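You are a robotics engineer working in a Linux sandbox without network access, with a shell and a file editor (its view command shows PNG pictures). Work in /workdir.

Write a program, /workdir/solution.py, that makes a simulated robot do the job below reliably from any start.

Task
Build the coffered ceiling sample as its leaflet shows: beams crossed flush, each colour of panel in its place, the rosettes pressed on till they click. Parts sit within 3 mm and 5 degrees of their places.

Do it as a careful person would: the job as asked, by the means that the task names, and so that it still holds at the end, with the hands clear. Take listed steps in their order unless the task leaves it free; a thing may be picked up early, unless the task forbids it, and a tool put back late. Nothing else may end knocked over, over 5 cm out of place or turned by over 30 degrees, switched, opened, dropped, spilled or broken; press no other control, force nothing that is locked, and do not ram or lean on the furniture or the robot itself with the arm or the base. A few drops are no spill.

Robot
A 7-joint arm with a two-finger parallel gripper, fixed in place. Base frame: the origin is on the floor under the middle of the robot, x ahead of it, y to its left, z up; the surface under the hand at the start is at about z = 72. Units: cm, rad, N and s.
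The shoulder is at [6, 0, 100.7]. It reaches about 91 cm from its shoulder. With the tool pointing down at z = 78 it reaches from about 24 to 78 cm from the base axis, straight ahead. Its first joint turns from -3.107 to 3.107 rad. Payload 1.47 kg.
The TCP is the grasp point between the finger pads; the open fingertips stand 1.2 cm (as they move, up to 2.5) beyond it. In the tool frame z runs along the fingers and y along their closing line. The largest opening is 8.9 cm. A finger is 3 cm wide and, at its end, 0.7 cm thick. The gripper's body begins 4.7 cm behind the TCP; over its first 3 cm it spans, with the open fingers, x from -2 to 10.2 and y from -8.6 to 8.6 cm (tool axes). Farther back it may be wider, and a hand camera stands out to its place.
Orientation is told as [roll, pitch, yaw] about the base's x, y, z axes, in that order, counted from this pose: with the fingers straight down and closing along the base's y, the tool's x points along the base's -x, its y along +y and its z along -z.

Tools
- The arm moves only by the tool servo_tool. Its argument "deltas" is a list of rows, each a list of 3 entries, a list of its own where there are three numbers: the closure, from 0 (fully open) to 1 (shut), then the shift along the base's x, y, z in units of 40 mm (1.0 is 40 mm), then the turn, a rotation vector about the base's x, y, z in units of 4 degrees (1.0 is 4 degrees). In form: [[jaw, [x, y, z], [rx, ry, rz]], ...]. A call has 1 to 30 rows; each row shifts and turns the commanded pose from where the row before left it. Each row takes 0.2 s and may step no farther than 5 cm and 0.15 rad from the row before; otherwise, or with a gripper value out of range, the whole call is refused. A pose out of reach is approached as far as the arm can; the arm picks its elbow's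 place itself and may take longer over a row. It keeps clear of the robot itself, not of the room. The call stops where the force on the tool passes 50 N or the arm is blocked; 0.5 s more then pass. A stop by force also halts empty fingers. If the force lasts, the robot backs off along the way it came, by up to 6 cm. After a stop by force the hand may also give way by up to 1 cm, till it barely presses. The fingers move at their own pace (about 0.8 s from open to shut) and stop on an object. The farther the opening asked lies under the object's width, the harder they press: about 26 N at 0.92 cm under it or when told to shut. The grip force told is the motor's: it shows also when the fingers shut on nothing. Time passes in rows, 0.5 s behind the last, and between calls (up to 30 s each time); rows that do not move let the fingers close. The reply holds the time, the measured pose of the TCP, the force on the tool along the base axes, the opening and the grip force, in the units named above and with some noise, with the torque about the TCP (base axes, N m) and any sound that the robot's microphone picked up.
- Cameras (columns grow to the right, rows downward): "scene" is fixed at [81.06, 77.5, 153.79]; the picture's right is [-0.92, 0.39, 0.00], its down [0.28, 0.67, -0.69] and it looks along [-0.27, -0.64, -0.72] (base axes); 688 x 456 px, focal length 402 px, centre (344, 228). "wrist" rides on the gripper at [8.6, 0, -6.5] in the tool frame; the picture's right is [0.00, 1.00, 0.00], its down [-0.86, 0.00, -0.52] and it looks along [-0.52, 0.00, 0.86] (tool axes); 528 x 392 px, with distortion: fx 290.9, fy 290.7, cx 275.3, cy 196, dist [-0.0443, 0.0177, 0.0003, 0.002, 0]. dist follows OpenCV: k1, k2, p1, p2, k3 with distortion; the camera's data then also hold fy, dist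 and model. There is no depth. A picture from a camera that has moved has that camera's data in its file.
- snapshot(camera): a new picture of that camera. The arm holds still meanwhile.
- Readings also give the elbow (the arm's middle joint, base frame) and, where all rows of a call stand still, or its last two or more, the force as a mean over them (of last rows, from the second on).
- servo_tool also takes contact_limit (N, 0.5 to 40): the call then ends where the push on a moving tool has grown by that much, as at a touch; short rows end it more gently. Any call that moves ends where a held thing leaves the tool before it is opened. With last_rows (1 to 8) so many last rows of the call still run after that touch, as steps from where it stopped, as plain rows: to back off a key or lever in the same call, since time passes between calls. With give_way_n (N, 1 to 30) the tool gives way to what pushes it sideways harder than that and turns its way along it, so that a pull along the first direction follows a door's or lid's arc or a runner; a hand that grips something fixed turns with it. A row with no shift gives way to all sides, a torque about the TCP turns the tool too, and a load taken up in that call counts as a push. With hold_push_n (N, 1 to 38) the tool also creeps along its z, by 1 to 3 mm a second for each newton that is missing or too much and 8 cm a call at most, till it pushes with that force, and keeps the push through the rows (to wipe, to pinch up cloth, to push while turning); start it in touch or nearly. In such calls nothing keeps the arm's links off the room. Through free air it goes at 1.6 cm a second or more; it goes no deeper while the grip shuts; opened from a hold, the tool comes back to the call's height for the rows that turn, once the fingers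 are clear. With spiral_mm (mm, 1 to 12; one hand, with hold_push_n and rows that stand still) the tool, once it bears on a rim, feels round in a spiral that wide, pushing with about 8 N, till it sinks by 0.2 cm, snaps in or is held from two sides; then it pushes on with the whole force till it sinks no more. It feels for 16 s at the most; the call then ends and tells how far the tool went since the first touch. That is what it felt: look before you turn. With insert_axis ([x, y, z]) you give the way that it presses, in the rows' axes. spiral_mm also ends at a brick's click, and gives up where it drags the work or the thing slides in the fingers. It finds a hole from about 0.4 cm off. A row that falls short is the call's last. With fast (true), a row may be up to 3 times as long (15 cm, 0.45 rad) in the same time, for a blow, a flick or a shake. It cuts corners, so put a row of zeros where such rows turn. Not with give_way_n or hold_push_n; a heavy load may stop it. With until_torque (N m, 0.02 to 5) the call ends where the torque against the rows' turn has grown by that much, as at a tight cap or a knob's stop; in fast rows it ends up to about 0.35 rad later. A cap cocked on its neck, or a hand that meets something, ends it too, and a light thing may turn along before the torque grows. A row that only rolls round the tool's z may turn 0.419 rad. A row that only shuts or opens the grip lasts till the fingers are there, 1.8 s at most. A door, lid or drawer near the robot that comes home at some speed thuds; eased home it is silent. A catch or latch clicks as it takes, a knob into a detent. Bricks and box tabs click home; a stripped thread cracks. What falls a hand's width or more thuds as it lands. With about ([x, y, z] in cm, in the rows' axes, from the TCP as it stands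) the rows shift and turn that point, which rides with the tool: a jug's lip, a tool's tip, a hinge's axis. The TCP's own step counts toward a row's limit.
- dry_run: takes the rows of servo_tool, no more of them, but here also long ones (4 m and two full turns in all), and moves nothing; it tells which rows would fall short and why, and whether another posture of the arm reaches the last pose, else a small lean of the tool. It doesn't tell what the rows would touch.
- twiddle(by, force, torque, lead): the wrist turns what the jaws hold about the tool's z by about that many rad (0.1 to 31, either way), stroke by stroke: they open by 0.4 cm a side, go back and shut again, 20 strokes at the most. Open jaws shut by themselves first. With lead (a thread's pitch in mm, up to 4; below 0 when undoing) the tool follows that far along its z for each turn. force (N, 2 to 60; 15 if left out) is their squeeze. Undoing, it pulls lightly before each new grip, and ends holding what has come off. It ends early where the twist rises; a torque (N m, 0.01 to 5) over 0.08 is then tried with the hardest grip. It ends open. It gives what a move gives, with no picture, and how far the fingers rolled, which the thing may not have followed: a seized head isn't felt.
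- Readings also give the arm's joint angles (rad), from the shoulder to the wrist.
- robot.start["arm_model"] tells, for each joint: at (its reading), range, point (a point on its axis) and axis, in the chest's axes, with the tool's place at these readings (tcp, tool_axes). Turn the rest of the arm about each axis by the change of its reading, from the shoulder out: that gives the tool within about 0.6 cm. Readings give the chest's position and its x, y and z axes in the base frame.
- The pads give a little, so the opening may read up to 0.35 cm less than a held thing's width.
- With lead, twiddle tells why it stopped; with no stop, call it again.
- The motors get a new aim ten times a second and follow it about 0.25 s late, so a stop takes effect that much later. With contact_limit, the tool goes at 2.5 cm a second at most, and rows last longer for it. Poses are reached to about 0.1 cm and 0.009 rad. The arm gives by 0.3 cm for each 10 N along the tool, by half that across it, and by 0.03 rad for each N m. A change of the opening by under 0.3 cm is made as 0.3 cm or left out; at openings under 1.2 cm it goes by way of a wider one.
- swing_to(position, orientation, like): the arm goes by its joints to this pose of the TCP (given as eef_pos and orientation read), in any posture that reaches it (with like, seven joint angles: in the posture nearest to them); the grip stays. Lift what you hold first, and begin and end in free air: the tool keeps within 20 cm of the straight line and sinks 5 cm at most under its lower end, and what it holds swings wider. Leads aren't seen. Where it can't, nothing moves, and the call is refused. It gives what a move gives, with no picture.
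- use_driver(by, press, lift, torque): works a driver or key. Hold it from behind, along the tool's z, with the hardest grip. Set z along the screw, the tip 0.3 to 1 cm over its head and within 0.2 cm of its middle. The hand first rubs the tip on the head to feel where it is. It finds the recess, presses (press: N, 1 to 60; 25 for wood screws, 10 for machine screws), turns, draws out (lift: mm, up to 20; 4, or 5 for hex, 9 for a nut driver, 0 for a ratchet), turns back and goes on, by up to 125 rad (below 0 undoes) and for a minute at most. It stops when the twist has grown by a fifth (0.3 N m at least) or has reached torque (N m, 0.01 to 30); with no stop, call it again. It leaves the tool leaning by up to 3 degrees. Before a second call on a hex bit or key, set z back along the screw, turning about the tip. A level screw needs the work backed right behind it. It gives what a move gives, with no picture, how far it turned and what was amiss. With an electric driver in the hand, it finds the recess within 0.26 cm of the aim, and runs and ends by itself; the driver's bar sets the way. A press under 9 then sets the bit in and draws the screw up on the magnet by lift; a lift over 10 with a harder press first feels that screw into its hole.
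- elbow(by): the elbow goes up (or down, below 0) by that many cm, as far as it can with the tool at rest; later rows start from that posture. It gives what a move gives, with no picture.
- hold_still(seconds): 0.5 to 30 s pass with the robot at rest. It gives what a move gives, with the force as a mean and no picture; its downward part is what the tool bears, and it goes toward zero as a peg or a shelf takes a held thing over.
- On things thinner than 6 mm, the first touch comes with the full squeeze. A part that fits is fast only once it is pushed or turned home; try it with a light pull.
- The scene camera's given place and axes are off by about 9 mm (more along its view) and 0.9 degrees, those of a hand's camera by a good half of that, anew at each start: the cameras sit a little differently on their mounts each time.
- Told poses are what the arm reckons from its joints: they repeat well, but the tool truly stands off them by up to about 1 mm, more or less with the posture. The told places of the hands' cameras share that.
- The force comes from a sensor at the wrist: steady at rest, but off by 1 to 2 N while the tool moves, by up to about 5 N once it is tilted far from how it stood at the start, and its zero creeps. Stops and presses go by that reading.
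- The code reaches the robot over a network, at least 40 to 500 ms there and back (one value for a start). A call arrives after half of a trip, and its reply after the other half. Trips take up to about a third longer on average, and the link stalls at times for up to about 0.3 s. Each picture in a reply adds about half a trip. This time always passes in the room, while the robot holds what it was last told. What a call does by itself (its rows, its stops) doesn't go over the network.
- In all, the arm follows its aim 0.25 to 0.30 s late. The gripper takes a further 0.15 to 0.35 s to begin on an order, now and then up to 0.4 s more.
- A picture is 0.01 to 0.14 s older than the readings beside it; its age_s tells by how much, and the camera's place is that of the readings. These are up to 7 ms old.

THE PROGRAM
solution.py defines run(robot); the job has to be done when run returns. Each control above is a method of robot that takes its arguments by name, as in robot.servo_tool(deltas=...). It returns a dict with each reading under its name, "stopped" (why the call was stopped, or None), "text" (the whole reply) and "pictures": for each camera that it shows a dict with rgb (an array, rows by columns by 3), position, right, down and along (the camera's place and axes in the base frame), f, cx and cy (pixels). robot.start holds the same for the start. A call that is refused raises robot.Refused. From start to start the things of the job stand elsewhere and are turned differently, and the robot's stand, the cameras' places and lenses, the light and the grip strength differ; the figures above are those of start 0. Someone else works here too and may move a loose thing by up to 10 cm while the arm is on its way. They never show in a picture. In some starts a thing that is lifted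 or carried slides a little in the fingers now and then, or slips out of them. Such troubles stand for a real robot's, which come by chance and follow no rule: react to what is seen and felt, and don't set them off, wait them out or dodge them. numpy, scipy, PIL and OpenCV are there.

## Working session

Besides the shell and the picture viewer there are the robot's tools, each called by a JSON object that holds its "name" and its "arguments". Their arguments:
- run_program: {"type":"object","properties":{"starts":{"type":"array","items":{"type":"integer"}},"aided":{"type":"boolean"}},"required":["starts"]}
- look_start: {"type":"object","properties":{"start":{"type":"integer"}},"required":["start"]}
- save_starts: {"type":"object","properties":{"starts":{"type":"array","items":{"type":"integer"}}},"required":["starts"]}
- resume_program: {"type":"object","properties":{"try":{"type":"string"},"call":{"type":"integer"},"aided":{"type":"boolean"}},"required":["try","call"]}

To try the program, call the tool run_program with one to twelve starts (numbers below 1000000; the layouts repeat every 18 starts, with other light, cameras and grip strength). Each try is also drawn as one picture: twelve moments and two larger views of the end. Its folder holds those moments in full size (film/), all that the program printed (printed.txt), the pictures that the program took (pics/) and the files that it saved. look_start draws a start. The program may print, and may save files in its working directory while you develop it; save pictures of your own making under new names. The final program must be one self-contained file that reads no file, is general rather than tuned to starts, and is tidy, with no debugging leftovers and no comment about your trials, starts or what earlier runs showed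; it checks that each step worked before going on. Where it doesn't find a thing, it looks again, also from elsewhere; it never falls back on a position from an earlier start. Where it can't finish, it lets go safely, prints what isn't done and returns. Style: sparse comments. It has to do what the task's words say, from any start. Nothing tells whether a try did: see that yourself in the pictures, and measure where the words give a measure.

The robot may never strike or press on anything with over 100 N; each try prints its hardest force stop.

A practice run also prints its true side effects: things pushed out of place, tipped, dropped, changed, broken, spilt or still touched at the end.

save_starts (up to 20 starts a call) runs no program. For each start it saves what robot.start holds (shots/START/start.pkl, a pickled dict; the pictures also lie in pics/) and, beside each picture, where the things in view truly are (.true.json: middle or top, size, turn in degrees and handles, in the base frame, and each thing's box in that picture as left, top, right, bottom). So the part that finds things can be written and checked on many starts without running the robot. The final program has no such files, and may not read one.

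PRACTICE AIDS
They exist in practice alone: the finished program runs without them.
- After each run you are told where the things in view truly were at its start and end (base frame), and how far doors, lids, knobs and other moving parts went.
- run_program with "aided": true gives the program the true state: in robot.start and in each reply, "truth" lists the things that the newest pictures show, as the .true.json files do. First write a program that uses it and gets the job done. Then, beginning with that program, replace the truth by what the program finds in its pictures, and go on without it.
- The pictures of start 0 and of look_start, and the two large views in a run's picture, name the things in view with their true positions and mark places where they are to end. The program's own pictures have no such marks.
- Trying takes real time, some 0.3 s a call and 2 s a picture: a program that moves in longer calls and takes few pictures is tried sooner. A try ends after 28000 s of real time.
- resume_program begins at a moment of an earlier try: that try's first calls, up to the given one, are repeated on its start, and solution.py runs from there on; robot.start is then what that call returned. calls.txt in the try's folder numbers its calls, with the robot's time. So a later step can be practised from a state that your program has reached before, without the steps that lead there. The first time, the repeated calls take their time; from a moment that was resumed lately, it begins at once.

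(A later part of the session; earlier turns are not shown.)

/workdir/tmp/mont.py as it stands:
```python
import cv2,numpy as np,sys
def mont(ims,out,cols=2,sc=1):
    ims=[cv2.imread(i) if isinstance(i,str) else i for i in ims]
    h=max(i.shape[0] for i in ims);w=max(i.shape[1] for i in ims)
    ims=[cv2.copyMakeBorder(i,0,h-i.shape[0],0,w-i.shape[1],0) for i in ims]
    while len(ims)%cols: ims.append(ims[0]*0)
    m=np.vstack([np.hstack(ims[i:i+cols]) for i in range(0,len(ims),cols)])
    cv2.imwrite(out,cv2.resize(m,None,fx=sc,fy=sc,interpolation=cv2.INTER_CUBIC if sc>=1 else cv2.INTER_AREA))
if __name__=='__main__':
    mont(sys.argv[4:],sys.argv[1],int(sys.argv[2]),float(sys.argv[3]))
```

```bash
cd /workdir && sed -n 1130,1641p solution.py
```

```text
            for grasp, tool in itertools.islice(rests, 15):
                if self.leads_on(grasp.load, tool, place):
                    return grasp, up(grasp.load.held)
        return None, None

    def can_take(self, part, where, place, most=90):
        """Whether there would be a plan for the part if it lay there."""
        start, part.pose = part.pose, where
        grasp, _ = self.plan(part, place, most=most)
        part.pose = start
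        return grasp is not None

    def leads_on(self, load, tool, place):
        """Whether the part, let go at this tool pose, tips the right way up or can be taken anew to that end."""
        part = load.part.at(tool @ load.held)
        return (part.shape is BEAM or upset(part, place) < 72 * DEG
                or self.can_take(load.part, laid_flat(part, self.table).pose, place, most=60))

    def rest_for(self, load, up, place):
        rests = itertools.islice(self.rests_for(load, up), 0, 60, 4)
        return next((tool for tool in rests if self.leads_on(load, tool, place)), None)

    def shove_for(self, beam):
        """A tool pose, posture and shift for the shut fingers to slide a beam lengthwise until it can be taken."""
        things, start = self.things(beam), beam.pose
        gaps = [min(0.5, thing.distance(apply(start, BEAM.skin)).min() - 0.2) for thing in things]
        height = apply(start, BEAM.corners)[:, 2].max() - 0.9 + fingertip(0)
        for length, sign in itertools.product((4, 6, 8, 11), (1, -1)):
            way = sign * unit(start[:3, 0] * (1, 1, 0))
            end = moved(start, length * way)
            if not (all(self.clear(BEAM, moved(end, way), gap, [thing], -1) for gap, thing in zip(gaps, things))
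                    and self.outside(apply(end, BEAM.corners)).max() < 4
                    and self.can_take(beam, end, self.place_like(beam))):
                continue
            for yaw, side in itertools.product((0, 180, 90, -90), (0, 0.7, -0.7, 1.4, -1.4)):
                spot = beam.middle - (14.4 if yaw % 180 else 14.7) * way + side * np.cross(Z, way)
                tool = moved(facing(np.arctan2(way[1], way[0]) + yaw * DEG), (*spot[:2], height))
                line, joints = [moved(tool, t * way) for t in np.arange(0.7, length + 1)], self.reach(tool)
                free = self.comes_free(tool, 0, self.things()) and all(self.comes_free(T, 0, things) for T in line)
                if free and joints is not None and self.track(line, joints) is not None:
                    return tool, joints, between(tool, line[-1])[0]
        return None

    def route(self, load, end):
        """Poses that carry the load clear over all things until the tool is above end; none if the arm can't."""
        part, held, width = load
        shift, turn = between(part.pose, end @ held)
        count = int(max(norm(shift) / 2.5, norm(turn) / 0.1)) + 2
        line = [moved(part.pose, t * shift, t * turn) @ inv(held) for t in np.linspace(0, 1, count)]
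        if self.track([moved(T, 3 * Z) for T in line[::2]] + [end], load.joints) is None:
            return []
        things, heights = self.things(part), []
        for T in line:
            free = (R for R in (moved(T, lift * Z) for lift in np.arange(-8, 30, 0.5))
                    if self.clear(part.shape, R @ held, 1.5, things) and self.hand_fits(R, width, things, 1.0))
            heights.append(next(free, moved(T, 30 * Z))[2, 3])
        for k in (0, -1):
            heights[k] = max(heights[k], line[k][2, 3])
        apart = np.abs(np.subtract.outer(range(count), range(count)))
        heights = (np.array(heights) - 1.2 * np.maximum(apart - 1, 0)).max(1)
        way = [moved(T, (height - T[2, 3]) * Z) for T, height in zip(line, heights)]
        return way if self.track(way + [end, end @ pose(-HOVER * Z)], load.joints) is not None else []


# ---------------------------------------------------------------- the job

SWEEPS = [(54, 28), (60, 0), (66, 36)]
FRAME_VIEWS = [((0, -6, 23), -85, 0), ((0, -3, 14), -45, 10), ((2, 0, 18), 0, 5),
               ((0, 3, 14), 45, 10), ((0, 6, 23), 85, 0)]
OFFSETS = [0 * X, 0.12 * X, -0.12 * X, 0.12 * Y, -0.12 * Y]


class Trouble(Exception):
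    """Things aren't as believed, so it takes a new look."""


class Stuck(Exception):
    """There is no way on."""


class Job:
    def __init__(self, robot):
        self.robot, self.hand, self.arm = robot, Hand(robot), Arm(robot.start)
        self.scene = Scene(self.arm, TABLE)
        self.mount, self.cast = np.eye(4), np.zeros(2)
        self.rng = np.random.default_rng(0)
        self.concern = None

    # ---- getting about

    def travel(self, target, joints):
        """Takes the empty hand to this pose and posture, round whatever is in the way; False if it can't."""
        hand = self.hand

        def straight(T):
            return norm(between(hand.pose, T)[0]) < 1 or hand.follow([T])

        stations = self.scene.passage((hand.pose, hand.joints), (target, joints), hand.width)
        if not stations and not any(way[0] for way in self.scene.exits(hand.pose, hand.joints, hand.width)):
            hand.shift(6 * Z + 2 * unit(self.arm.shoulder - hand.pose[:3, 3]), step=0.5, contact_limit=4)
            stations = self.scene.passage((hand.pose, hand.joints), (target, joints), hand.width)
        return (bool(stations) and straight(stations[0][0]) and all(hand.swing(*station) for station in stations[1:])
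                and straight(target))

    def visit(self, target):
        """A view from this tool pose, in a list that is empty if the hand can't get there."""
        scene = self.scene
        joints = scene.reach(target)
        if joints is None or not (scene.hand_fits(target, OPEN, scene.things(), 2.0) and self.travel(target, joints)):
            return []
        self.hand.grip(OPEN)
        return [self.picture()]

    # ---- looking

    def picture(self):
        shot = self.robot.snapshot(camera="wrist")["pictures"]["wrist"]
        return View(shot, self.mount, self.cast, Thing(hand_shapes(self.hand.width)[2], "hand", self.hand.pose))

    def sweep(self, x, tilt):
        poses = [moved(facing(y / 3 * DEG, tilt * DEG), (x, y, TABLE + 32)) for y in (42, 22, 2, -18, -38)]
        return [view for T in poses for view in self.visit(T)]

    def look_at(self, point, distance):
        """Views of a point from the left, the right and above."""
        views = []
        for options in ([(70, 0), (90, 10), (60, 20), (30, 40)], [(0, 5), (0, 20), (0, 35), (0, 55)],
                        [(-70, 0), (-90, 10), (-60, 20), (-30, 40)]):
            for away, (yaw, tilt) in itertools.product((distance, distance + 8), options):
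                T = facing(self.arm.bearing(point) + yaw * DEG, tilt * DEG)
                seen = self.visit(moved(T, point - apply(T, CAMERA + away * GAZE)))
                if seen:
                    views += seen
                    break
        views = views or self.sweep(*SWEEPS[0])
        if not views:
            raise Trouble("the hand can't get to a viewpoint")
        return views

    def survey(self):
        scene, views = self.scene, []
        self.hand.shift(max(0, TABLE + 36 - self.hand.pose[2, 3]) * Z)
        self.hand.swing(HUBS[0], self.arm.posture(HUBS[0]))
        for sweep in SWEEPS:
            views += self.sweep(*sweep)
            if views and not self.cast.any():
                self.cast += np.median([tint_of(v.rgb[:200]) for v in views], axis=(0, 1, 2)) - TABLE_TINT
            self.note_fixtures(scene.frame or find_fixture(FRAME, views, [], TABLE + FLOOR, self.rng), views)
            if scene.frame and scene.leaflet:
                break
        if not scene.frame:
            raise Stuck("the frame isn't to be seen")
        for offset, yaw, tilt in FRAME_VIEWS:
            views += self.visit(moved(facing(yaw * DEG, tilt * DEG), scene.frame.pose[:3, 3] + offset))
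        self.mount, frame = calibrate(scene.frame, views)
        self.note_fixtures(frame, views)
        self.take_stock(views, only_flat=True)
        corners = np.vstack([apply(thing.pose, thing.shape.corners) for thing in scene.parts + [frame]])
        scene.area = ConvexHull(corners[:, :2]).equations

    def note_fixtures(self, frame, views):
        scene = self.scene
        if frame:
            scene.put_frame(frame)
            leaflet = find_fixture(LEAFLET, views, [frame, scene.board], scene.table, self.rng)
            if leaflet:
                scene.leaflet = Thing(LEAFLET, "print", leaflet.pose)

    def follow_frame(self, views):
        """Measures the frame anew if the views show enough of it, since it stands loose on the table."""
        scene, old = self.scene, self.scene.frame
        if sum(colour_share(old, view, [])[0] for view in views) < 1.4:
            return
        frame, score = best_fit(old, views, scene.things(old), FLAT * (1, 1, 0.01, 1, 1, 1))
        if score < 0.6:
            frame = find_fixture(FRAME, views, list(filter(None, [scene.leaflet])), old.pose[2, 3], self.rng) or old
        where = nearest_alike(FRAME, frame.pose, old.pose)
        if norm(apply(where, FRAME.corners) - apply(old.pose, FRAME.corners), axis=1).max() > 0.12:
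            scene.put_frame(old.at(where))

    def seated(self, place, views, others):
        """The part that the views show sitting in this place, or None."""
        part = Thing(place.shape, place.colour, place.pose)
        if gone(part, views, others):
            return None
        seen, score = best_fit(part, views, others, SEATED, reaches=(2.5, 6), span=0)
        return part if score > SURE and fills(seen, place, 0.28) else None

    def take_stock(self, views, only_flat=False):
        """Forgets the parts that aren't where they were, and looks around until all are found."""
        scene = self.scene
        for sweep in [None] + SWEEPS:
            views = views + self.sweep(*sweep) if sweep else views
            scene.forget([part for part in scene.parts if gone(part, views, scene.things(part))])
            for place in scene.places if scene.parts else ():
                if not scene.holder(place) and any(lack[:2] == (place.shape, place.colour) for lack in scene.missing()):
                    scene.parts += filter(None, [self.seated(place, views, scene.things())])
            for flat in (True, False) if only_flat else (False,):
                for shape, colour, count in scene.missing():
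                    scene.parts += find_parts(shape, colour, count, views, scene.things(), scene.table, flat, self.rng)
            if not scene.missing():
                break

    def moved_lengthwise(self, load):
        """Whether a beam that was just gripped had been moved along its length, which the fingers can't feel."""
        if load.part.shape is not BEAM:
            return False
        tool, others = self.hand.pose, self.scene.things(load.part)
        meant = load.part.at(tool @ load.held)
        seen, _ = best_fit(meant, [self.picture()], others, STEADY, tool[:3, :3], (2.5, 6), span=PIN)
        return norm(seen.middle - meant.middle) > 0.5

    def held_now(self, load):
        """Measures how the part sits in the fingers; None if the picture leaves it in doubt."""
        part, held = load.part, load.held
        views, tool, others = [self.picture()], self.hand.pose, self.scene.things(part)
        part.pose = tool @ held
        fit, score = best_fit(part, views, others, STEADY, tool[:3, :3], (2.5, 6), span=0)
        starts = [tool @ pose((x, 0, z)) @ held for x in (0, -0.8, 0.8) for z in (0, 0.6, 1.2)]
        slid, slid_score = best_fit(part, views, others, SLID, tool[:3, :3], (6, 14), starts, 3.5)
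        if slid_score > score + 0.08:
            fit, score = slid, slid_score
        if score < SURE:
            return None
        unmoved = norm(fit.middle - part.middle) < 0.25 and angle(fit.pose[:3, 2], part.pose[:3, 2]) < 0.2
        return held if part.shape is ROSETTE and unmoved else inv(tool) @ fit.pose

    # ---- handling

    def check_hold(self, load):
        load.part.pose, load.joints = self.hand.pose @ load.held, self.hand.joints
        if self.hand.width < load.width - 0.6 or "left the tool" in (self.hand.reading["stopped"] or ""):
            raise Trouble("the part slipped out of the fingers")

    def let_go(self, room=0.8):
        hand = self.hand
        if hand.holding:
            hand.grip(hand.width + room)
        hand.follow([hand.pose @ pose(-HOVER * Z)], step=1.0, rest=1)

    def withdraw(self):
        """Lowers whatever is held until it bears, lets go and backs off."""
        hand = self.hand
        hand.follow([], rest=2)
        if hand.holding:
            hand.shift((self.scene.table - hand.pose[2, 3]) * Z, step=0.3, contact_limit=3)
        elif self.scene.hand_fits(hand.pose, hand.width, self.scene.things(), 1.5):
            return
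        self.let_go()

    def take(self, grasp):
        scene, hand = self.scene, self.hand
        part, held, width = grasp.load
        if not self.travel(grasp.tool @ pose(-HOVER * Z), grasp.load.joints):
            scene.failed.append(grasp.tool)
            raise Trouble("the hand didn't get to the part")
        hand.grip(grasp.opening)
        views = [self.picture()]
        seen, score = best_fit(part, views, scene.things(part), FLAT)
        if (score < SURE or norm(seen.middle - part.middle) > 0.7
                or any(gone(other, views, scene.things(other)) for other in scene.loose())):
            raise Trouble("the parts don't lie as they did")
        part.pose = nearest_alike(part.shape, seen.pose, part.pose)
        tool = part.pose @ inv(held)
        for back, step in ((HOVER - 1.5, 0.5), (1.0, 0.4), (0.0, 0.2)):
            if not hand.follow([tool @ pose(-back * Z)], step=step, contact_limit=5):
                break
        miss = (inv(hand.pose) @ tool)[:3, 3]
        if norm(miss) < 0.35:
            hand.grip(0)
            load = Load(part, pose(miss * (1, 0, 1)) @ held, width, hand.joints)
            if abs(hand.width - width) < 0.4 and not self.moved_lengthwise(load):
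                return load
        scene.failed.append(grasp.tool)
        raise Trouble("the fingers didn't get hold of the part")

    def bring(self, load, aim, exact=True):
        """Carries the part until it is seen to hang above its goal. aim gives the tool's last pose, or None."""
        hand = self.hand
        for _ in range(4):
            self.check_hold(load)
            tool = aim(load)
            if tool is None:
                return None
            way = self.scene.route(load, tool)
            arrived = hand.follow(way[:1], step=1.5) and hand.follow(way[1:], rest=1)
            self.check_hold(load)
            if not arrived:
                raise Trouble("the hand was stopped on its way")
            before, held = load.held, self.held_now(load)
            if held is None:
                return None if exact else tool
            load.held = held
            shift, turn = between(before, held)
            if norm(shift) < 0.25 and norm(turn) < 3 * DEG:
                return tool @ before @ inv(held)
        return None

    def set_down(self, load, up, place):
        scene, hand, part = self.scene, self.hand, load.part
        tool = self.bring(load, lambda load: scene.rest_for(load, up, place), exact=False)
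        if tool is None:
            raise Trouble("the part can't be set down as planned")
        hand.settle(moved(tool, 0.8 * Z), 0.1)
        hand.shift(-2 * Z, step=0.15, contact_limit=3)
        self.check_hold(load)
        room, height = (ROLLING_ROOM, FLOOR + RIM) if rolls(part, load.held, up) else (0.8, 0)
        self.let_go(room)
        views = [self.picture()]
        seen, score = best_fit(laid_flat(part, scene.table + height), views, scene.things(part), FLAT)
        if score < SURE + 0.1:
            raise Trouble("the part moved as it was set down")
        part.pose = seen.pose

    def wiggle(self, radius):
        """Works a part that has caught to and fro under a light push."""
        middle = moved(self.hand.pose, -0.12 * Z)
        circle = [moved(middle, radius * apply(pose(turn=a * DEG * Z), X)) for a in range(0, 400, 36)]
        twists = [moved(middle, turn=side * radius / 8 * Z) for side in (1, 1, -1, -1, 0)]
        self.hand.follow([middle] + circle + twists)

    def lower(self, tool, place):
        """Lowers the part into its place; False if it stays on top of something."""
        hand = self.hand

        def left():
            return hand.pose[2, 3] - tool[2, 3]

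        steps = [moved(tool, (place.entry + rise) * Z) for rise in (0.9, 0.55) if left() > place.entry + rise]
        if not (all(hand.follow([T], step=0.3, contact_limit=4) for T in steps)
                and hand.settle(moved(tool, (place.entry + 0.28) * Z))):
            return False
        if place.shape is ROSETTE:
            found = hand.feel(4)
            return hand.clicked or (found and left() < 0.5)
        hand.shift(-0.9 * Z, step=0.08, contact_limit=2.5)
        if left() > place.entry - 0.3:
            hand.feel(2.5)
        if left() > place.entry - 0.4:
            return False
        for radius in (0, 0.1, 0.14, 0.18, 0.22):
            if radius:
                self.wiggle(radius)
            hand.shift(-(left() + 0.35) * Z, step=0.14, contact_limit=4)
            if left() < 0.25 or hand.width < 1:
                break
        return left() < 0.25

    def insert(self, load, place):
        for offset in OFFSETS:
            tool = self.bring(load, lambda load: self.scene.seat_for(load, place))
            if tool is None:
                break
            self.hand.sounds = ""
            entered = self.lower(moved(tool, offset), place)
            self.check_hold(load)
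            if entered:
                return self.leave_in_place(load.part, place)
        self.set_down(load, place.pose[2, :3], place)
        self.concern = None
        raise Trouble("the part couldn't be put in as it was held")

    def press(self, place, limit):
        """Pushes down, step by step, until a click is heard or the force passes the limit."""
        hand, idle = self.hand, self.hand.force
        for _ in range(14):
            push = hand.force - idle
            if hand.clicked or push[2] > limit or not hand.shift(push * (0.01, 0.01, 0) - 0.25 * Z):
                break
        if hand.clicked:
            self.scene.pressed.add(place.name)
            hand.shift(-0.2 * Z)
        hand.shift((hand.force - idle)[2] / 30 * Z)

    def press_home(self, place):
        """Presses a rosette that sits on its pin with the shut fingertips."""
        hand, top = self.hand, apply(place.pose, ROSETTE.high[2] * Z)
        tool = moved(facing(self.arm.bearing(top)), top + (fingertip(0) + 2) * Z)
        if not self.travel(tool, self.arm.posture(tool)):
            raise Trouble("the hand didn't get to the part")
        hand.grip(0)
        hand.settle(moved(tool, -1.2 * Z), 0.08)
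        hand.sounds = ""
        hand.shift(-1.2 * Z, step=0.1, contact_limit=3)
        self.press(place, 38)
        proud = hand.pose[2, 3] - fingertip(0) - top[2]
        self.let_go()
        if not hand.clicked:
            if proud > 0.2:
                raise Trouble("the rosette doesn't go home")
            print(f"{place.name}: it is home by its height, but no click was heard")
            self.scene.pressed.add(place.name)

    def leave_in_place(self, part, place):
        scene = self.scene
        if part.shape is ROSETTE:
            self.press(place, 18)
        part.pose = place.pose
        self.let_go()
        views = [self.picture()]
        if not self.seated(place, views, scene.things(part)) and place.name not in scene.pressed:
            raise Trouble("the part doesn't sit in its place")

    # ---- the steps

    def undone(self):
        scene = self.scene
        return [place for place in scene.places
                if not scene.holder(place) or (place.shape is ROSETTE and place.name not in scene.pressed)]

    def wanted_for(self, place):
        """The parts that lie astray, from the top down, or else those that suit the place."""
        scene = self.scene
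        astray = sorted(filter(scene.astray, scene.loose()), key=lambda part: -part.middle[2])
        suited = sorted((part for part in scene.loose() if suits(part, place)),
                        key=lambda part: norm(part.middle - scene.frame.middle) + 50 * upset(part, place))
        return astray or [part for part in suited if upset(part, place) < 135 * DEG] or suited

    def advance(self, place):
        """Takes one step towards filling this place."""
        scene = self.scene
        self.concern = scene.holder(place)
        if self.concern:
            return self.press_home(place)
        wanted = self.wanted_for(place)
        for part in wanted + scene.beside(wanted):
            direct = part in wanted and suits(part, place)
            goal = place if direct else scene.place_like(part)
            grasp, up = scene.plan(part, goal, direct)
            if grasp is not None:
                return self.move(grasp, up, goal)
        scene.failed.clear()
        for part in wanted + scene.beside(wanted):
            push = part.shape is BEAM and scene.shove_for(part)
            if push:
                return self.shove(part, *push)
        self.concern = wanted[0] if wanted else None
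        raise Trouble("the hand can't get at the part" if wanted else "no such part is to be seen")

    def move(self, grasp, up, place):
        """Puts a part in its place, or sets it down with its axis up upright."""
        scene, part = self.scene, grasp.load.part
        self.concern = part
        load = self.take(grasp)
        scene.forget([other for other in scene.parts if rides_on(other, part)])
        if up is None:
            self.insert(load, place)
        else:
            self.set_down(load, up, place)
        if scene.missing():
            self.take_stock(self.look_at(part.middle, 24))

    def shove(self, part, tool, joints, shift):
        hand, self.concern = self.hand, part
        hand.grip(0)
        way = [moved(tool, 1.5 * Z), tool, moved(tool, shift)]
        if self.travel(moved(tool, HOVER * Z), joints) and all(hand.follow([T], 0.3, contact_limit=6) for T in way):
            part.pose = moved(part.pose, shift)
        self.let_go()
        self.recover()

    def recover(self):
        """Frees the hand and looks anew where the trouble was."""
        scene, concern = self.scene, self.concern or self.scene.frame
        self.withdraw()
        if not supported(concern, scene.things(concern), scene.table):
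            scene.forget([concern])
        views = self.look_at(np.r_[concern.middle[:2], scene.table + 2], 32)
        scene.forget([concern])
        self.follow_frame(views)
        self.take_stock(views)

    def inspect(self):
        """Looks over the whole sample and forgets any part that doesn't sit in its place."""
        scene, self.concern = self.scene, None
        views = self.look_at(scene.frame.middle, 32)
        self.follow_frame(views)
        for place in scene.places:
            part = scene.holder(place)
            if not scene.locked(part) and not self.seated(place, views, scene.things(part)):
                scene.forget([part])
        self.take_stock(views)

    def build(self):
        self.survey()
        tries, troubled = Counter(), False
        while self.undone() or troubled:
            name = self.undone()[0].name if self.undone() else "last look"
            tries[name] += 1
            if tries[name] > 24:
                raise Stuck(f"the {name} keeps failing")
            try:
                if troubled:
                    self.recover()
                else:
                    self.advance(self.undone()[0])
                if not self.undone():
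                    self.inspect()
                troubled = False
            except Trouble as trouble:
                print(f"{name}: {trouble}")
                troubled = True


def run(robot):
    job = Job(robot)
    try:
        job.build()
        print("The ceiling sample is built.")
    except (Stuck, Trouble, robot.Refused) as reason:
        job.withdraw()
        print(f"Giving up, as {reason}. Not done:", ", ".join(place.name for place in job.undone()) or "the sample")
```

{"name": "run_program", "arguments": {"starts": [114,115,116,117,118,119]}}

```text
start 114: the program ran to its end; ended at 910 s after 552 calls; force stops 0; side effects: none; picture: runs/038_start114/film.png
truly, at the start (base frame, cm): ceiling beam middle [60.1, 25.1, 73.5], turned -180.0 degrees; ceiling beam middle [60.1, 30.6, 73.5], turned -175.0 degrees; ceiling beam middle [64.3, 36.4, 73.5], turned -176.0 degrees; ceiling beam middle [57.6, 42.7, 73.5], turned 178.0 degrees; coffer panel middle [72.5, -18.1, 73.8], turned 88.0 degrees; coffer panel middle [67.0, -26.9, 73.8], turned 87.0 degrees; coffer panel middle [75.6, -38.8, 73.8], turned 61.0 degrees; coffer panel middle [57.2, -17.3, 73.8], turned 82.0 degrees; coffer panel middle [57.4, -27.6, 73.8], turned 87.0 degrees; coffer panel middle [59.2, -41.4, 73.8], turned 104.0 degrees; coffer panel middle [46.7, -15.7, 73.8], turned 83.0 degrees; coffer panel middle [41.5, -27.3, 73.8], turned 101.0 degrees; coffer panel middle [43.7, -38.3, 73.8], turned 114.0 degrees; rosette middle [76.3, 45.8, 72.8], turned 94.0 degrees; rosette middle [53.8, 52.0, 72.8], turned 101.0 degrees; rosette middle [68.4, 49.3, 72.8], turned 100.0 degrees
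truly, at the end (base frame, cm): 
lower beam (+5, +0): the part slipped out of the fingers
upper beam (+0, -5): the part slipped out of the fingers
The ceiling sample is built.

start 115: the program ran to its end; ended at 1249 s after 603 calls; force stops 0; side effects: none; picture: runs/038_start115/film.png
truly, at the start (base frame, cm): 
truly, at the end (base frame, cm): 
blue panel (+9, +0): the part slipped out of the fingers
blue panel (-9, +0): the parts don't lie as they did
white panel (-9, -9): the part slipped out of the fingers
rosette (+5, -5): the part slipped out of the fingers
The ceiling sample is built.

start 116: the program ran to its end; ended at 904 s after 533 calls; force stops 0; side effects: none; picture: runs/038_start116/film.png
truly, at the start (base frame, cm): 
truly, at the end (base frame, cm): 
rosette (-5, +5): the part couldn't be put in as it was held
The ceiling sample is built.

start 117: the program ran to its end; ended at 885 s after 473 calls; force stops 0; side effects: none; picture: runs/038_start117/film.png
truly, at the start (base frame, cm): ceiling beam middle [56.6, 25.2, 73.5], turned 177.0 degrees; ceiling beam middle [56.8, 31.5, 73.5], turned 180.0 degrees; ceiling beam middle [66.0, 35.3, 73.5], turned -180.0 degrees; ceiling beam middle [55.8, 40.7, 73.5], turned 178.0 degrees; coffer panel middle [68.1, -17.1, 73.8], turned 80.0 degrees; coffer panel middle [69.3, -26.7, 73.8], turned 96.0 degrees; coffer panel middle [69.9, -40.4, 73.8], turned 96.0 degrees; coffer panel middle [57.5, -16.6, 73.8], turned 95.0 degrees; coffer panel middle [57.3, -26.8, 73.8], turned 96.0 degrees; coffer panel middle [58.8, -39.1, 73.8], turned 62.0 degrees; coffer panel middle [47.6, -16.6, 73.8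], turned 100.0 degrees; coffer panel middle [42.6, -27.0, 73.8], turned 95.0 degrees; coffer panel middle [45.3, -39.4, 73.8], turned 95.0 degrees; rosette middle [68.2, 47.6, 72.8], turned 108.0 degrees; rosette middle [60.6, 47.8, 72.8], turned 87.0 degrees; rosette middle [52.1, 51.7, 72.8], turned 102.0 degrees
truly, at the end (base frame, cm): 
blue panel (+0, +9): the parts don't lie as they did
The ceiling sample is built.

start 118: the program ran to its end; ended at 882 s after 542 calls; force stops 0; side effects: none; picture: runs/038_start118/film.png
truly, at the start (base frame, cm): ceiling beam middle [66.3, 26.1, 73.5], turned 178.0 degrees; ceiling beam middle [56.8, 31.7, 73.5], turned -180.0 degrees; ceiling beam middle [58.0, 35.6, 73.5], turned -180.0 degrees; ceiling beam middle [57.7, 41.7, 73.5], turned -177.0 degrees; coffer panel middle [75.7, -16.0, 73.8], turned 102.0 degrees; coffer panel middle [67.2, -26.3, 73.8], turned 97.0 degrees; coffer panel middle [67.8, -36.5, 73.8], turned 84.0 degrees; coffer panel middle [59.8, -15.9, 73.8], turned 83.0 degrees; coffer panel middle [56.7, -24.9, 73.8], turned 89.0 degrees; coffer panel middle [57.2, -38.7, 73.8], turned 91.0 degrees; coffer panel middle [37.1, -4.7, 73.8], turned 95.0 degrees; coffer panel middle [42.0, -27.0, 73.8], turned 109.0 degrees; coffer panel middle [45.7, -40.8, 73.8], turned 107.0 degrees; rosette middle [68.4, 46.6, 72.8], turned 98.0 degrees; rosette middle [74.5, 39.5, 72.8], turned 78.0 degrees; rosette middle [62.2, 51.0, 72.8], turned 115.0 degrees
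truly, at the end (base frame, cm): ceiling beam middle [62.6, 5.0, 75.5], turned -90.0 degrees; ceiling beam middle [53.4, 5.0, 75.5], turned -90.0 degrees; ceiling beam middle [58.0, 0.4, 75.5], turned -180.0 degrees; ceiling beam middle [58.0, 9.7, 75.5], turned 180.0 degrees; coffer panel middle [58.0, 5.1, 75.8], turned 90.0 degrees; coffer panel middle [67.1, -4.2, 75.8], turned 90.0 degrees; coffer panel middle [48.9, 5.1, 75.8], turned 90.0 degrees; coffer panel middle [67.2, 14.2, 75.8], turned 90.0 degrees; coffer panel middle [58.0, 14.3, 75.8], turned 90.0 degrees; coffer panel middle [58.0, -4.1, 75.8], turned 90.0 degrees; coffer panel middle [48.8, 14.3, 75.8], turned 90.0 degrees; coffer panel middle [67.3, 5.0, 75.8], turned -180.0 degrees; coffer panel middle [48.9, -4.2, 75.8], turned 180.0 degrees; rosette middle [62.6, 0.4, 77.8], turned 68.0 degrees; rosette middle [53.4, 0.4, 77.8], turned 44.0 degrees; rosette middle [62.6, 9.6, 77.8], turned 79.0 degrees
lower beam (+5, +0): the part slipped out of the fingers
white panel (-9, +9): the part slipped out of the fingers
The ceiling sample is built.

start 119: the program ran to its end; ended at 725 s after 462 calls; force stops 0; side effects: none; picture: runs/038_start119/film.png
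truly, at the start (base frame, cm): 
truly, at the end (base frame, cm): 
The ceiling sample is built.
```

View /workdir/runs/038_start114/film.png

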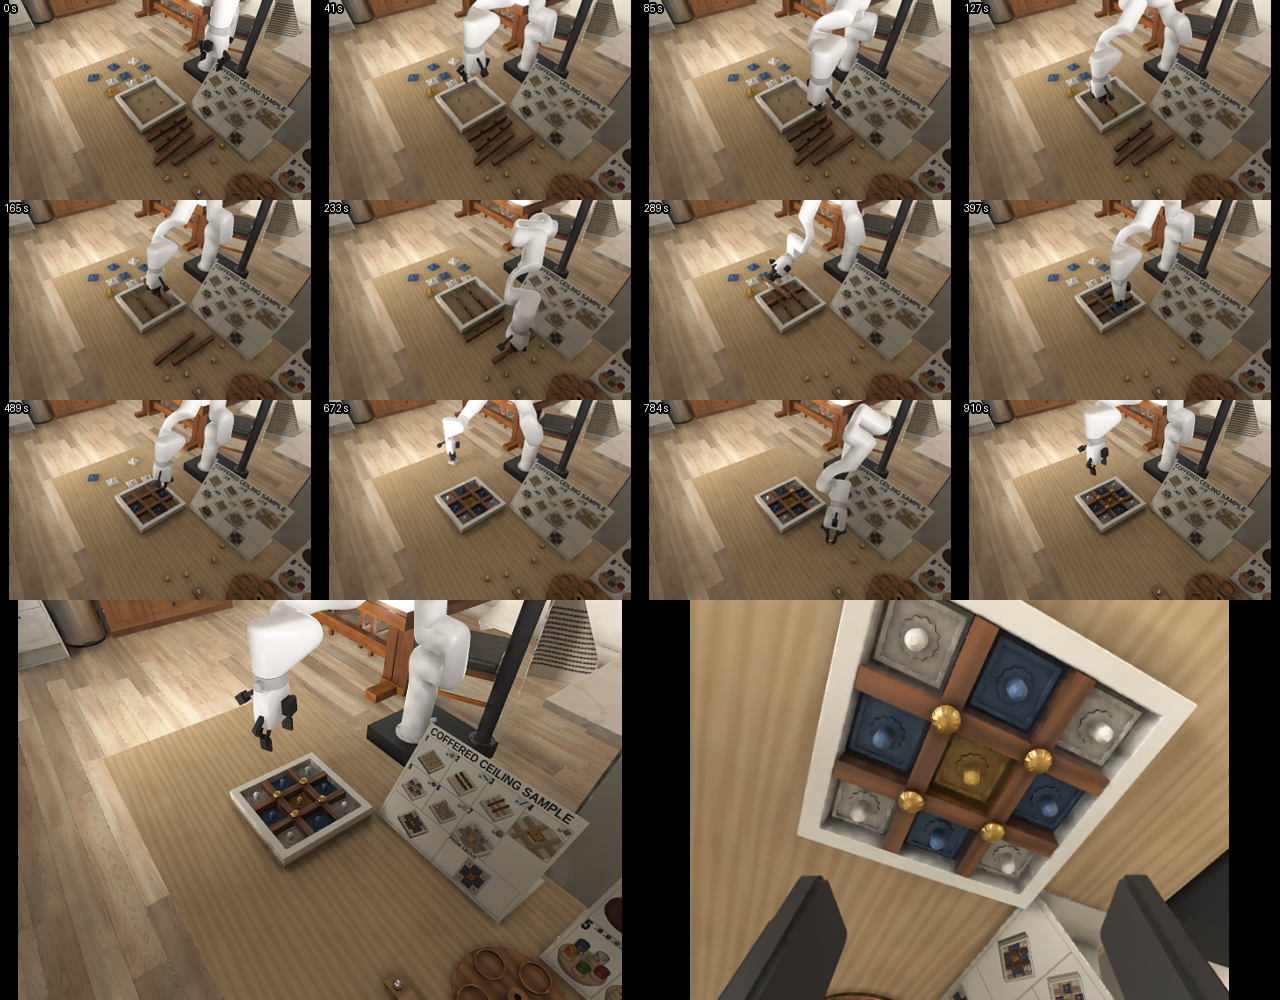

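```bash
cd /workdir && ls runs/038_start114 runs/038_start114/film; ls runs/038_start114/pics | tail -8; tail -5 runs/038_start114/calls.txt | cut -c1-200
```

```text
runs/038_start114:
calls.txt
film
film.png
pics
printed.txt
solution.py

runs/038_start114/film:
00_0s.png
01_41s.png
02_85s.png
03_127s.png
04_165s.png
05_233s.png
06_289s.png
07_397s.png
08_489s.png
09_672s.png
10_784s.png
11_910s.png
594_wrist.json
594_wrist.png
597_wrist.json
597_wrist.png
600_wrist.json
600_wrist.png
603_wrist.json
603_wrist.png
548 905.9 s servo_tool
549 906.1 s snapshot
550 908.5 s swing_to
551 909.5 s servo_tool
552 909.7 s snapshot
```

```bash
cd /workdir && cmp solution.py tmp/final_b.py && echo same; cat > tmp/ends.py <<'EOF'
import sys
from PIL import Image, ImageDraw
out, dirs = sys.argv[1], sys.argv[2:]
W = Image.new("RGB", (1280, 400 * len(dirs)))
for i, d in enumerate(dirs):
    im = Image.open(d + "/film.png").convert("RGB").crop((0, 600, 1280, 1000))
    ImageDraw.Draw(im).text((625, 5), d.split("_")[-1], fill=(255, 255, 0))
    W.paste(im, (0, 400 * i))
W.save(out)
EOF
python3 tmp/ends.py tmp/ends_a.png runs/038_start11{5,6,7}; python3 tmp/ends.py tmp/ends_b.png runs/038_start11{8,9}
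```

```text
same
```

View /workdir/tmp/ends_a.png

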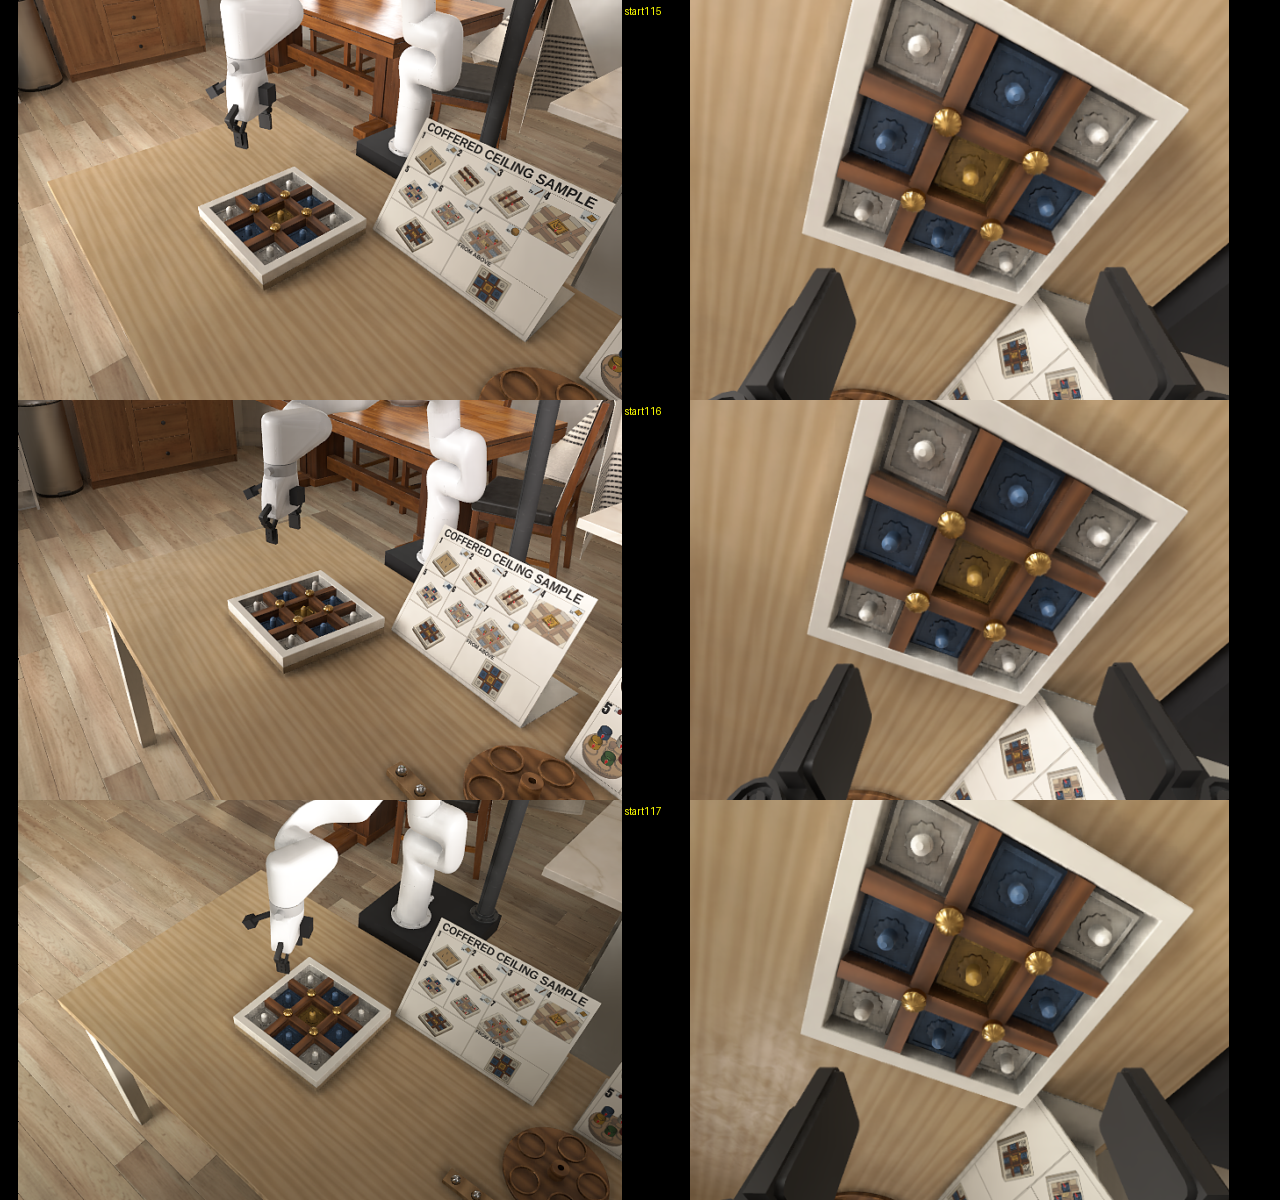

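View /workdir/tmp/ends_b.png

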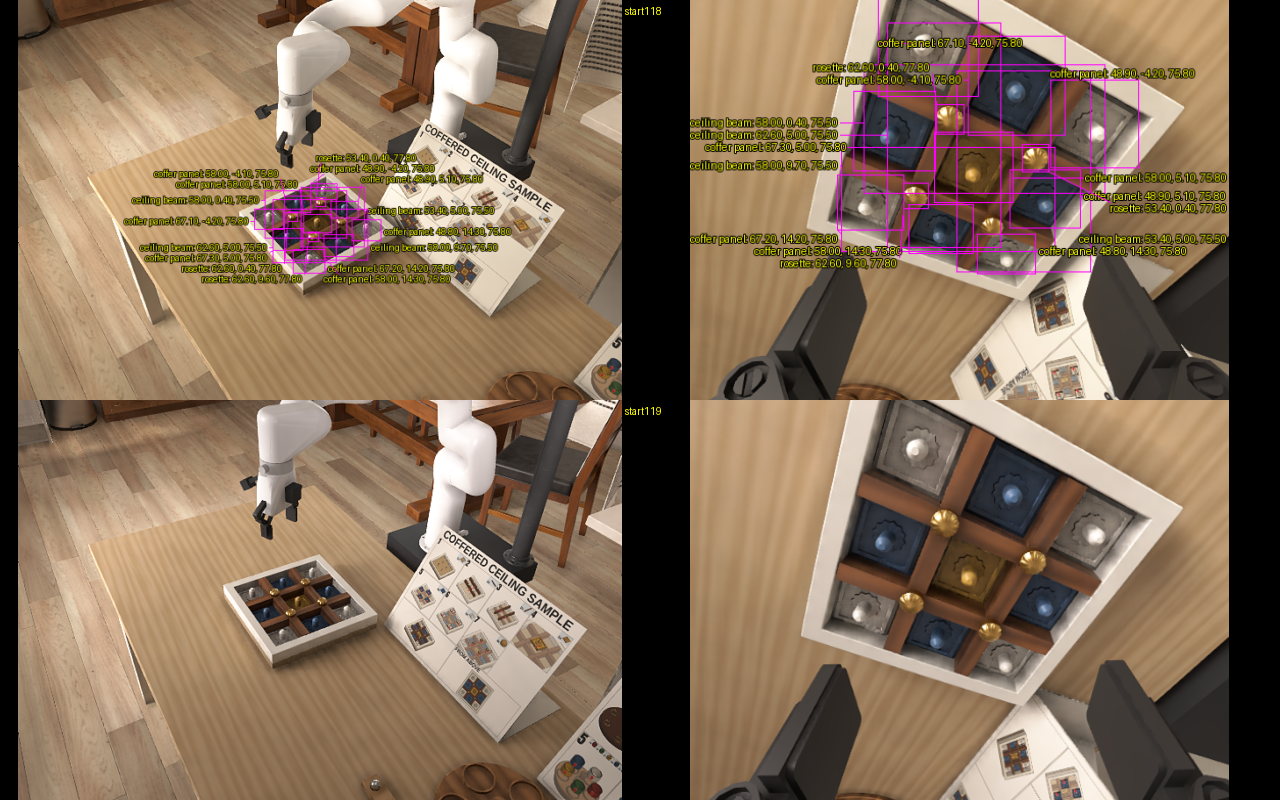

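{"name": "run_program", "arguments": {"starts": [120,121,122,123,124,125]}}

```text
start 120: the program ran to its end; ended at 957 s after 535 calls; force stops 0; side effects: none; picture: runs/039_start120/film.png
truly, at the start (base frame, cm): 
truly, at the end (base frame, cm): ceiling beam middle [62.6, 5.0, 75.5], turned -91.0 degrees; ceiling beam middle [53.4, 5.0, 75.5], turned -90.0 degrees; ceiling beam middle [58.0, 0.5, 75.5], turned -180.0 degrees; ceiling beam middle [58.1, 9.6, 75.5], turned 180.0 degrees; coffer panel middle [58.0, 5.1, 75.8], turned 90.0 degrees; coffer panel middle [67.1, -4.1, 75.8], turned 90.0 degrees; coffer panel middle [58.0, -4.2, 75.8], turned 89.0 degrees; coffer panel middle [67.2, 14.3, 75.8], turned 90.0 degrees; coffer panel middle [58.0, 14.3, 75.8], turned -180.0 degrees; coffer panel middle [48.7, 5.0, 75.8], turned 90.0 degrees; coffer panel middle [48.8, 14.3, 75.8], turned 180.0 degrees; coffer panel middle [67.3, 5.1, 75.8], turned 90.0 degrees; coffer panel middle [48.8, -4.2, 75.8], turned -180.0 degrees; rosette middle [62.6, 9.6, 77.8], turned 79.0 degrees; rosette middle [53.4, 0.4, 77.8], turned 22.0 degrees; rosette middle [62.6, 0.4, 77.8], turned 68.0 degrees
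blue panel (+0, +9): the part slipped out of the fingers
blue panel (+0, -9): the part slipped out of the fingers
The ceiling sample is built.

start 121: the program ran to its end; ended at 1062 s after 573 calls; force stops 0; side effects: none; picture: runs/039_start121/film.png
truly, at the start (base frame, cm): ceiling beam middle [58.7, 24.6, 73.5], turned 173.0 degrees; ceiling beam middle [58.4, 31.1, 73.5], turned 178.0 degrees; ceiling beam middle [61.1, 35.7, 73.5], turned 177.0 degrees; ceiling beam middle [59.2, 41.0, 73.5], turned -178.0 degrees; coffer panel middle [68.3, -17.1, 73.8], turned 94.0 degrees; coffer panel middle [70.7, -27.6, 73.8], turned 93.0 degrees; coffer panel middle [75.0, -36.9, 73.8], turned 89.0 degrees; coffer panel middle [56.6, -15.2, 73.8], turned 90.0 degrees; coffer panel middle [61.3, -27.1, 73.8], turned 78.0 degrees; coffer panel middle [65.0, -39.1, 73.8], turned 112.0 degrees; coffer panel middle [47.6, -17.3, 73.8], turned 93.0 degrees; coffer panel middle [50.1, -27.3, 73.8], turned 81.0 degrees; coffer panel middle [51.9, -41.0, 73.8], turned 108.0 degrees; rosette middle [59.5, 52.1, 72.8], turned 123.0 degrees; rosette middle [68.4, 49.9, 72.8], turned 89.0 degrees; rosette middle [54.4, 48.1, 72.8], turned 84.0 degrees
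truly, at the end (base frame, cm): 
upper beam (+0, -5): the part slipped out of the fingers
white panel (-9, -9): the part slipped out of the fingers
rosette (-5, -5): the part slipped out of the fingers
The ceiling sample is built.

start 122: the program ran to its end; ended at 882 s after 528 calls; force stops 0; side effects: none; picture: runs/039_start122/film.png
truly, at the start (base frame, cm): ceiling beam middle [58.5, 25.9, 73.5], turned 178.0 degrees; ceiling beam middle [60.1, 31.2, 73.5], turned 178.0 degrees; ceiling beam middle [56.0, 36.4, 73.5], turned -177.0 degrees; ceiling beam middle [55.6, 41.5, 73.5], turned 178.0 degrees; coffer panel middle [73.8, -16.8, 73.8], turned 91.0 degrees; coffer panel middle [71.1, -26.8, 73.8], turned 101.0 degrees; coffer panel middle [68.4, -37.4, 73.8], turned 106.0 degrees; coffer panel middle [61.1, -16.6, 73.8], turned 75.0 degrees; coffer panel middle [57.6, -27.6, 73.8], turned 85.0 degrees; coffer panel middle [58.4, -41.2, 73.8], turned 92.0 degrees; coffer panel middle [36.6, -9.3, 73.8], turned 86.0 degrees; coffer panel middle [40.6, -23.3, 73.8], turned 63.0 degrees; coffer panel middle [43.0, -37.0, 73.8], turned 80.0 degrees; rosette middle [75.2, 42.2, 72.8], turned 84.0 degrees; rosette middle [69.0, 47.7, 72.8], turned 117.0 degrees; rosette middle [57.8, 46.8, 72.8], turned 73.0 degrees
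truly, at the end (base frame, cm): 
lower beam (-5, +0): the parts don't lie as they did
The ceiling sample is built.

start 123: the program ran to its end; ended at 1019 s after 569 calls; force stops 0; side effects: none; picture: runs/039_start123/film.png
truly, at the start (base frame, cm): ceiling beam middle [58.4, 24.4, 73.5], turned 179.0 degrees; ceiling beam middle [57.1, 29.3, 73.5], turned -180.0 degrees; ceiling beam middle [60.3, 36.2, 73.5], turned -176.0 degrees; ceiling beam middle [58.0, 40.9, 73.5], turned -180.0 degrees; coffer panel middle [68.8, -15.5, 73.8], turned 87.0 degrees; coffer panel middle [80.1, -20.7, 73.8], turned 116.0 degrees; coffer panel middle [77.8, -37.3, 73.8], turned 85.0 degrees; coffer panel middle [58.9, -15.1, 73.8], turned 90.0 degrees; coffer panel middle [58.0, -25.1, 73.8], turned 90.0 degrees; coffer panel middle [61.7, -34.9, 73.8], turned 104.0 degrees; coffer panel middle [35.6, -10.4, 73.8], turned 109.0 degrees; coffer panel middle [46.1, -26.0, 73.8], turned 108.0 degrees; coffer panel middle [47.6, -39.0, 73.8], turned 81.0 degrees; rosette middle [68.3, 45.9, 72.8], turned 58.0 degrees; rosette middle [63.5, 46.3, 72.8], turned 86.0 degrees; rosette middle [58.4, 46.0, 72.8], turned 65.0 degrees
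truly, at the end (base frame, cm): 
lower beam (-5, +0): the part slipped out of the fingers
blue panel (+0, +9): the part doesn't sit in its place
white panel (+9, -9): the part doesn't sit in its place
white panel (-9, -9): the part slipped out of the fingers
The ceiling sample is built.

start 124: the program ran to its end; ended at 961 s after 474 calls; force stops 0; side effects: none; picture: runs/039_start124/film.png
truly, at the start (base frame, cm): 
truly, at the end (base frame, cm): ceiling beam middle [62.6, 5.0, 75.5], turned -90.0 degrees; ceiling beam middle [53.4, 5.0, 75.5], turned -90.0 degrees; ceiling beam middle [58.0, 0.5, 75.5], turned 180.0 degrees; ceiling beam middle [58.0, 9.6, 75.5], turned -180.0 degrees; coffer panel middle [58.1, 5.0, 75.8], turned 90.0 degrees; coffer panel middle [67.2, -4.1, 75.8], turned 90.0 degrees; coffer panel middle [58.0, -4.1, 75.8], turned 90.0 degrees; coffer panel middle [67.2, 14.3, 75.8], turned 90.0 degrees; coffer panel middle [58.1, 14.3, 75.8], turned 90.0 degrees; coffer panel middle [48.9, 5.0, 75.8], turned 180.0 degrees; coffer panel middle [48.8, 14.3, 75.8], turned 90.0 degrees; coffer panel middle [67.2, 5.0, 75.8], turned 90.0 degrees; coffer panel middle [48.8, -4.2, 75.8], turned 180.0 degrees; rosette middle [53.4, 0.4, 77.8], turned 69.0 degrees; rosette middle [62.6, 9.6, 77.8], turned 100.0 degrees; rosette middle [62.6, 0.4, 77.8], turned 69.0 degrees
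The ceiling sample is built.

start 125: the program ran to its end; ended at 1073 s after 518 calls; force stops 0; side effects: none; picture: runs/039_start125/film.png
truly, at the start (base frame, cm): 
truly, at the end (base frame, cm): 
blue panel (+9, +0): the part slipped out of the fingers
rosette (-5, +5): the part can't be set down as planned
The ceiling sample is built.
```

```bash
cd /workdir && cmp solution.py tmp/final_b.py && echo same; python3 tmp/ends.py tmp/ends_c.png runs/039_start12{0,1,2}; python3 tmp/ends.py tmp/ends_d.png runs/039_start12{3,4,5}; cat tmp/off.py
```

```text
same
import sys,json,glob,time,pickle,os
for f in sorted(glob.glob('/workdir/src/[a-m]_*.py')): exec(compile(open(f).read(),f,'exec'))
from mont import mont
np.set_printoptions(precision=3,suppress=True,linewidth=170)
NCAM=from_axes((0,1,0),(-.8562,0,-.5167),(-.5167,0,.8562),(8.615,0,-6.468))
def pic(f):
    p=json.load(open(f.replace('.png','.json'))); p['rgb']=cv2.imread(f)[...,::-1]; return p
def mk(p,mount,cast,w=8.9):
    v=View(p,mount,cast,None); v.hand=Thing(hand_shapes(w)[2],'hand',v.told@inv(NCAM)); return v
def overlay(v,things,sc=2,crop=None):
    im=cv2.resize(v.rgb[...,::-1].copy(),None,fx=sc,fy=sc,interpolation=cv2.INTER_CUBIC)
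    for t in things:
        o=Outline(v,t,[k for k in things if k is not t])
        for u,r in zip(v.project(apply(t.pose,o.point)),o.rim):
            x,y=((u+.5)*sc-1).round().astype(int); im[y:y+2,x:x+2]=(0,255,0) if r else (255,0,255)
    if crop is not None:
        c=np.clip(v.project(things[0].middle),crop,v.size-crop); x,y=((c-crop)*sc).astype(int); im=im[y:y+int(2*crop*sc),x:x+int(2*crop*sc)]
    return im
DEBUG=lambda *a: None
SAVE=lambda *a: None
_P={}
def load(run):
    d=glob.glob(f'/workdir/runs/{run}')[0]
    return [dict(r,dir=d) for r in pickle.load(open(d+'/saved.pkl','rb'))]
def restore(r):
    d=r['dir']
    if d not in _P: _P[d]=[(f,np.array(json.load(open(f))['position'])) for f in sorted(glob.glob(d+'/pics/*wrist.json'))]
    vs=[]
    for told,hp,w,thumb in r['views']:
        c=[pic(f.replace('.json','.png')) for f,p in _P[d] if norm(p-told[:3,3])<.05]
        p=min(c,key=lambda p:np.abs(p['rgb'][::40,::40].astype(int)-thumb).sum())
        vs.append(View(p,r['mount'],r['cast'],Thing(hand_shapes(w)[2],'hand',hp)))
    th=[Thing(globals()[k],c,T) for k,c,T in r['things']]
    part=None if r['part'] is None else th[r['part']]
    return vs,part,[t for t in th if t is not part]
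def scene_of(r,th):
    sc=Scene(Arm(pickle.load(open('/workdir/shots/2/start.pkl','rb'))),r['table']); sc.fixtures=[t for t in th if t.shape in(FRAME,BOARD,LEAFLET)]; sc.frame=sc.fixtures[0]; sc.board=sc.fixtures[1]; sc.leaflet=sc.fixtures[2]
    sc.parts=[t for t in th if t not in sc.fixtures]; sc.places=places_in(sc.frame.pose); sc.area=r['area']; return sc
```

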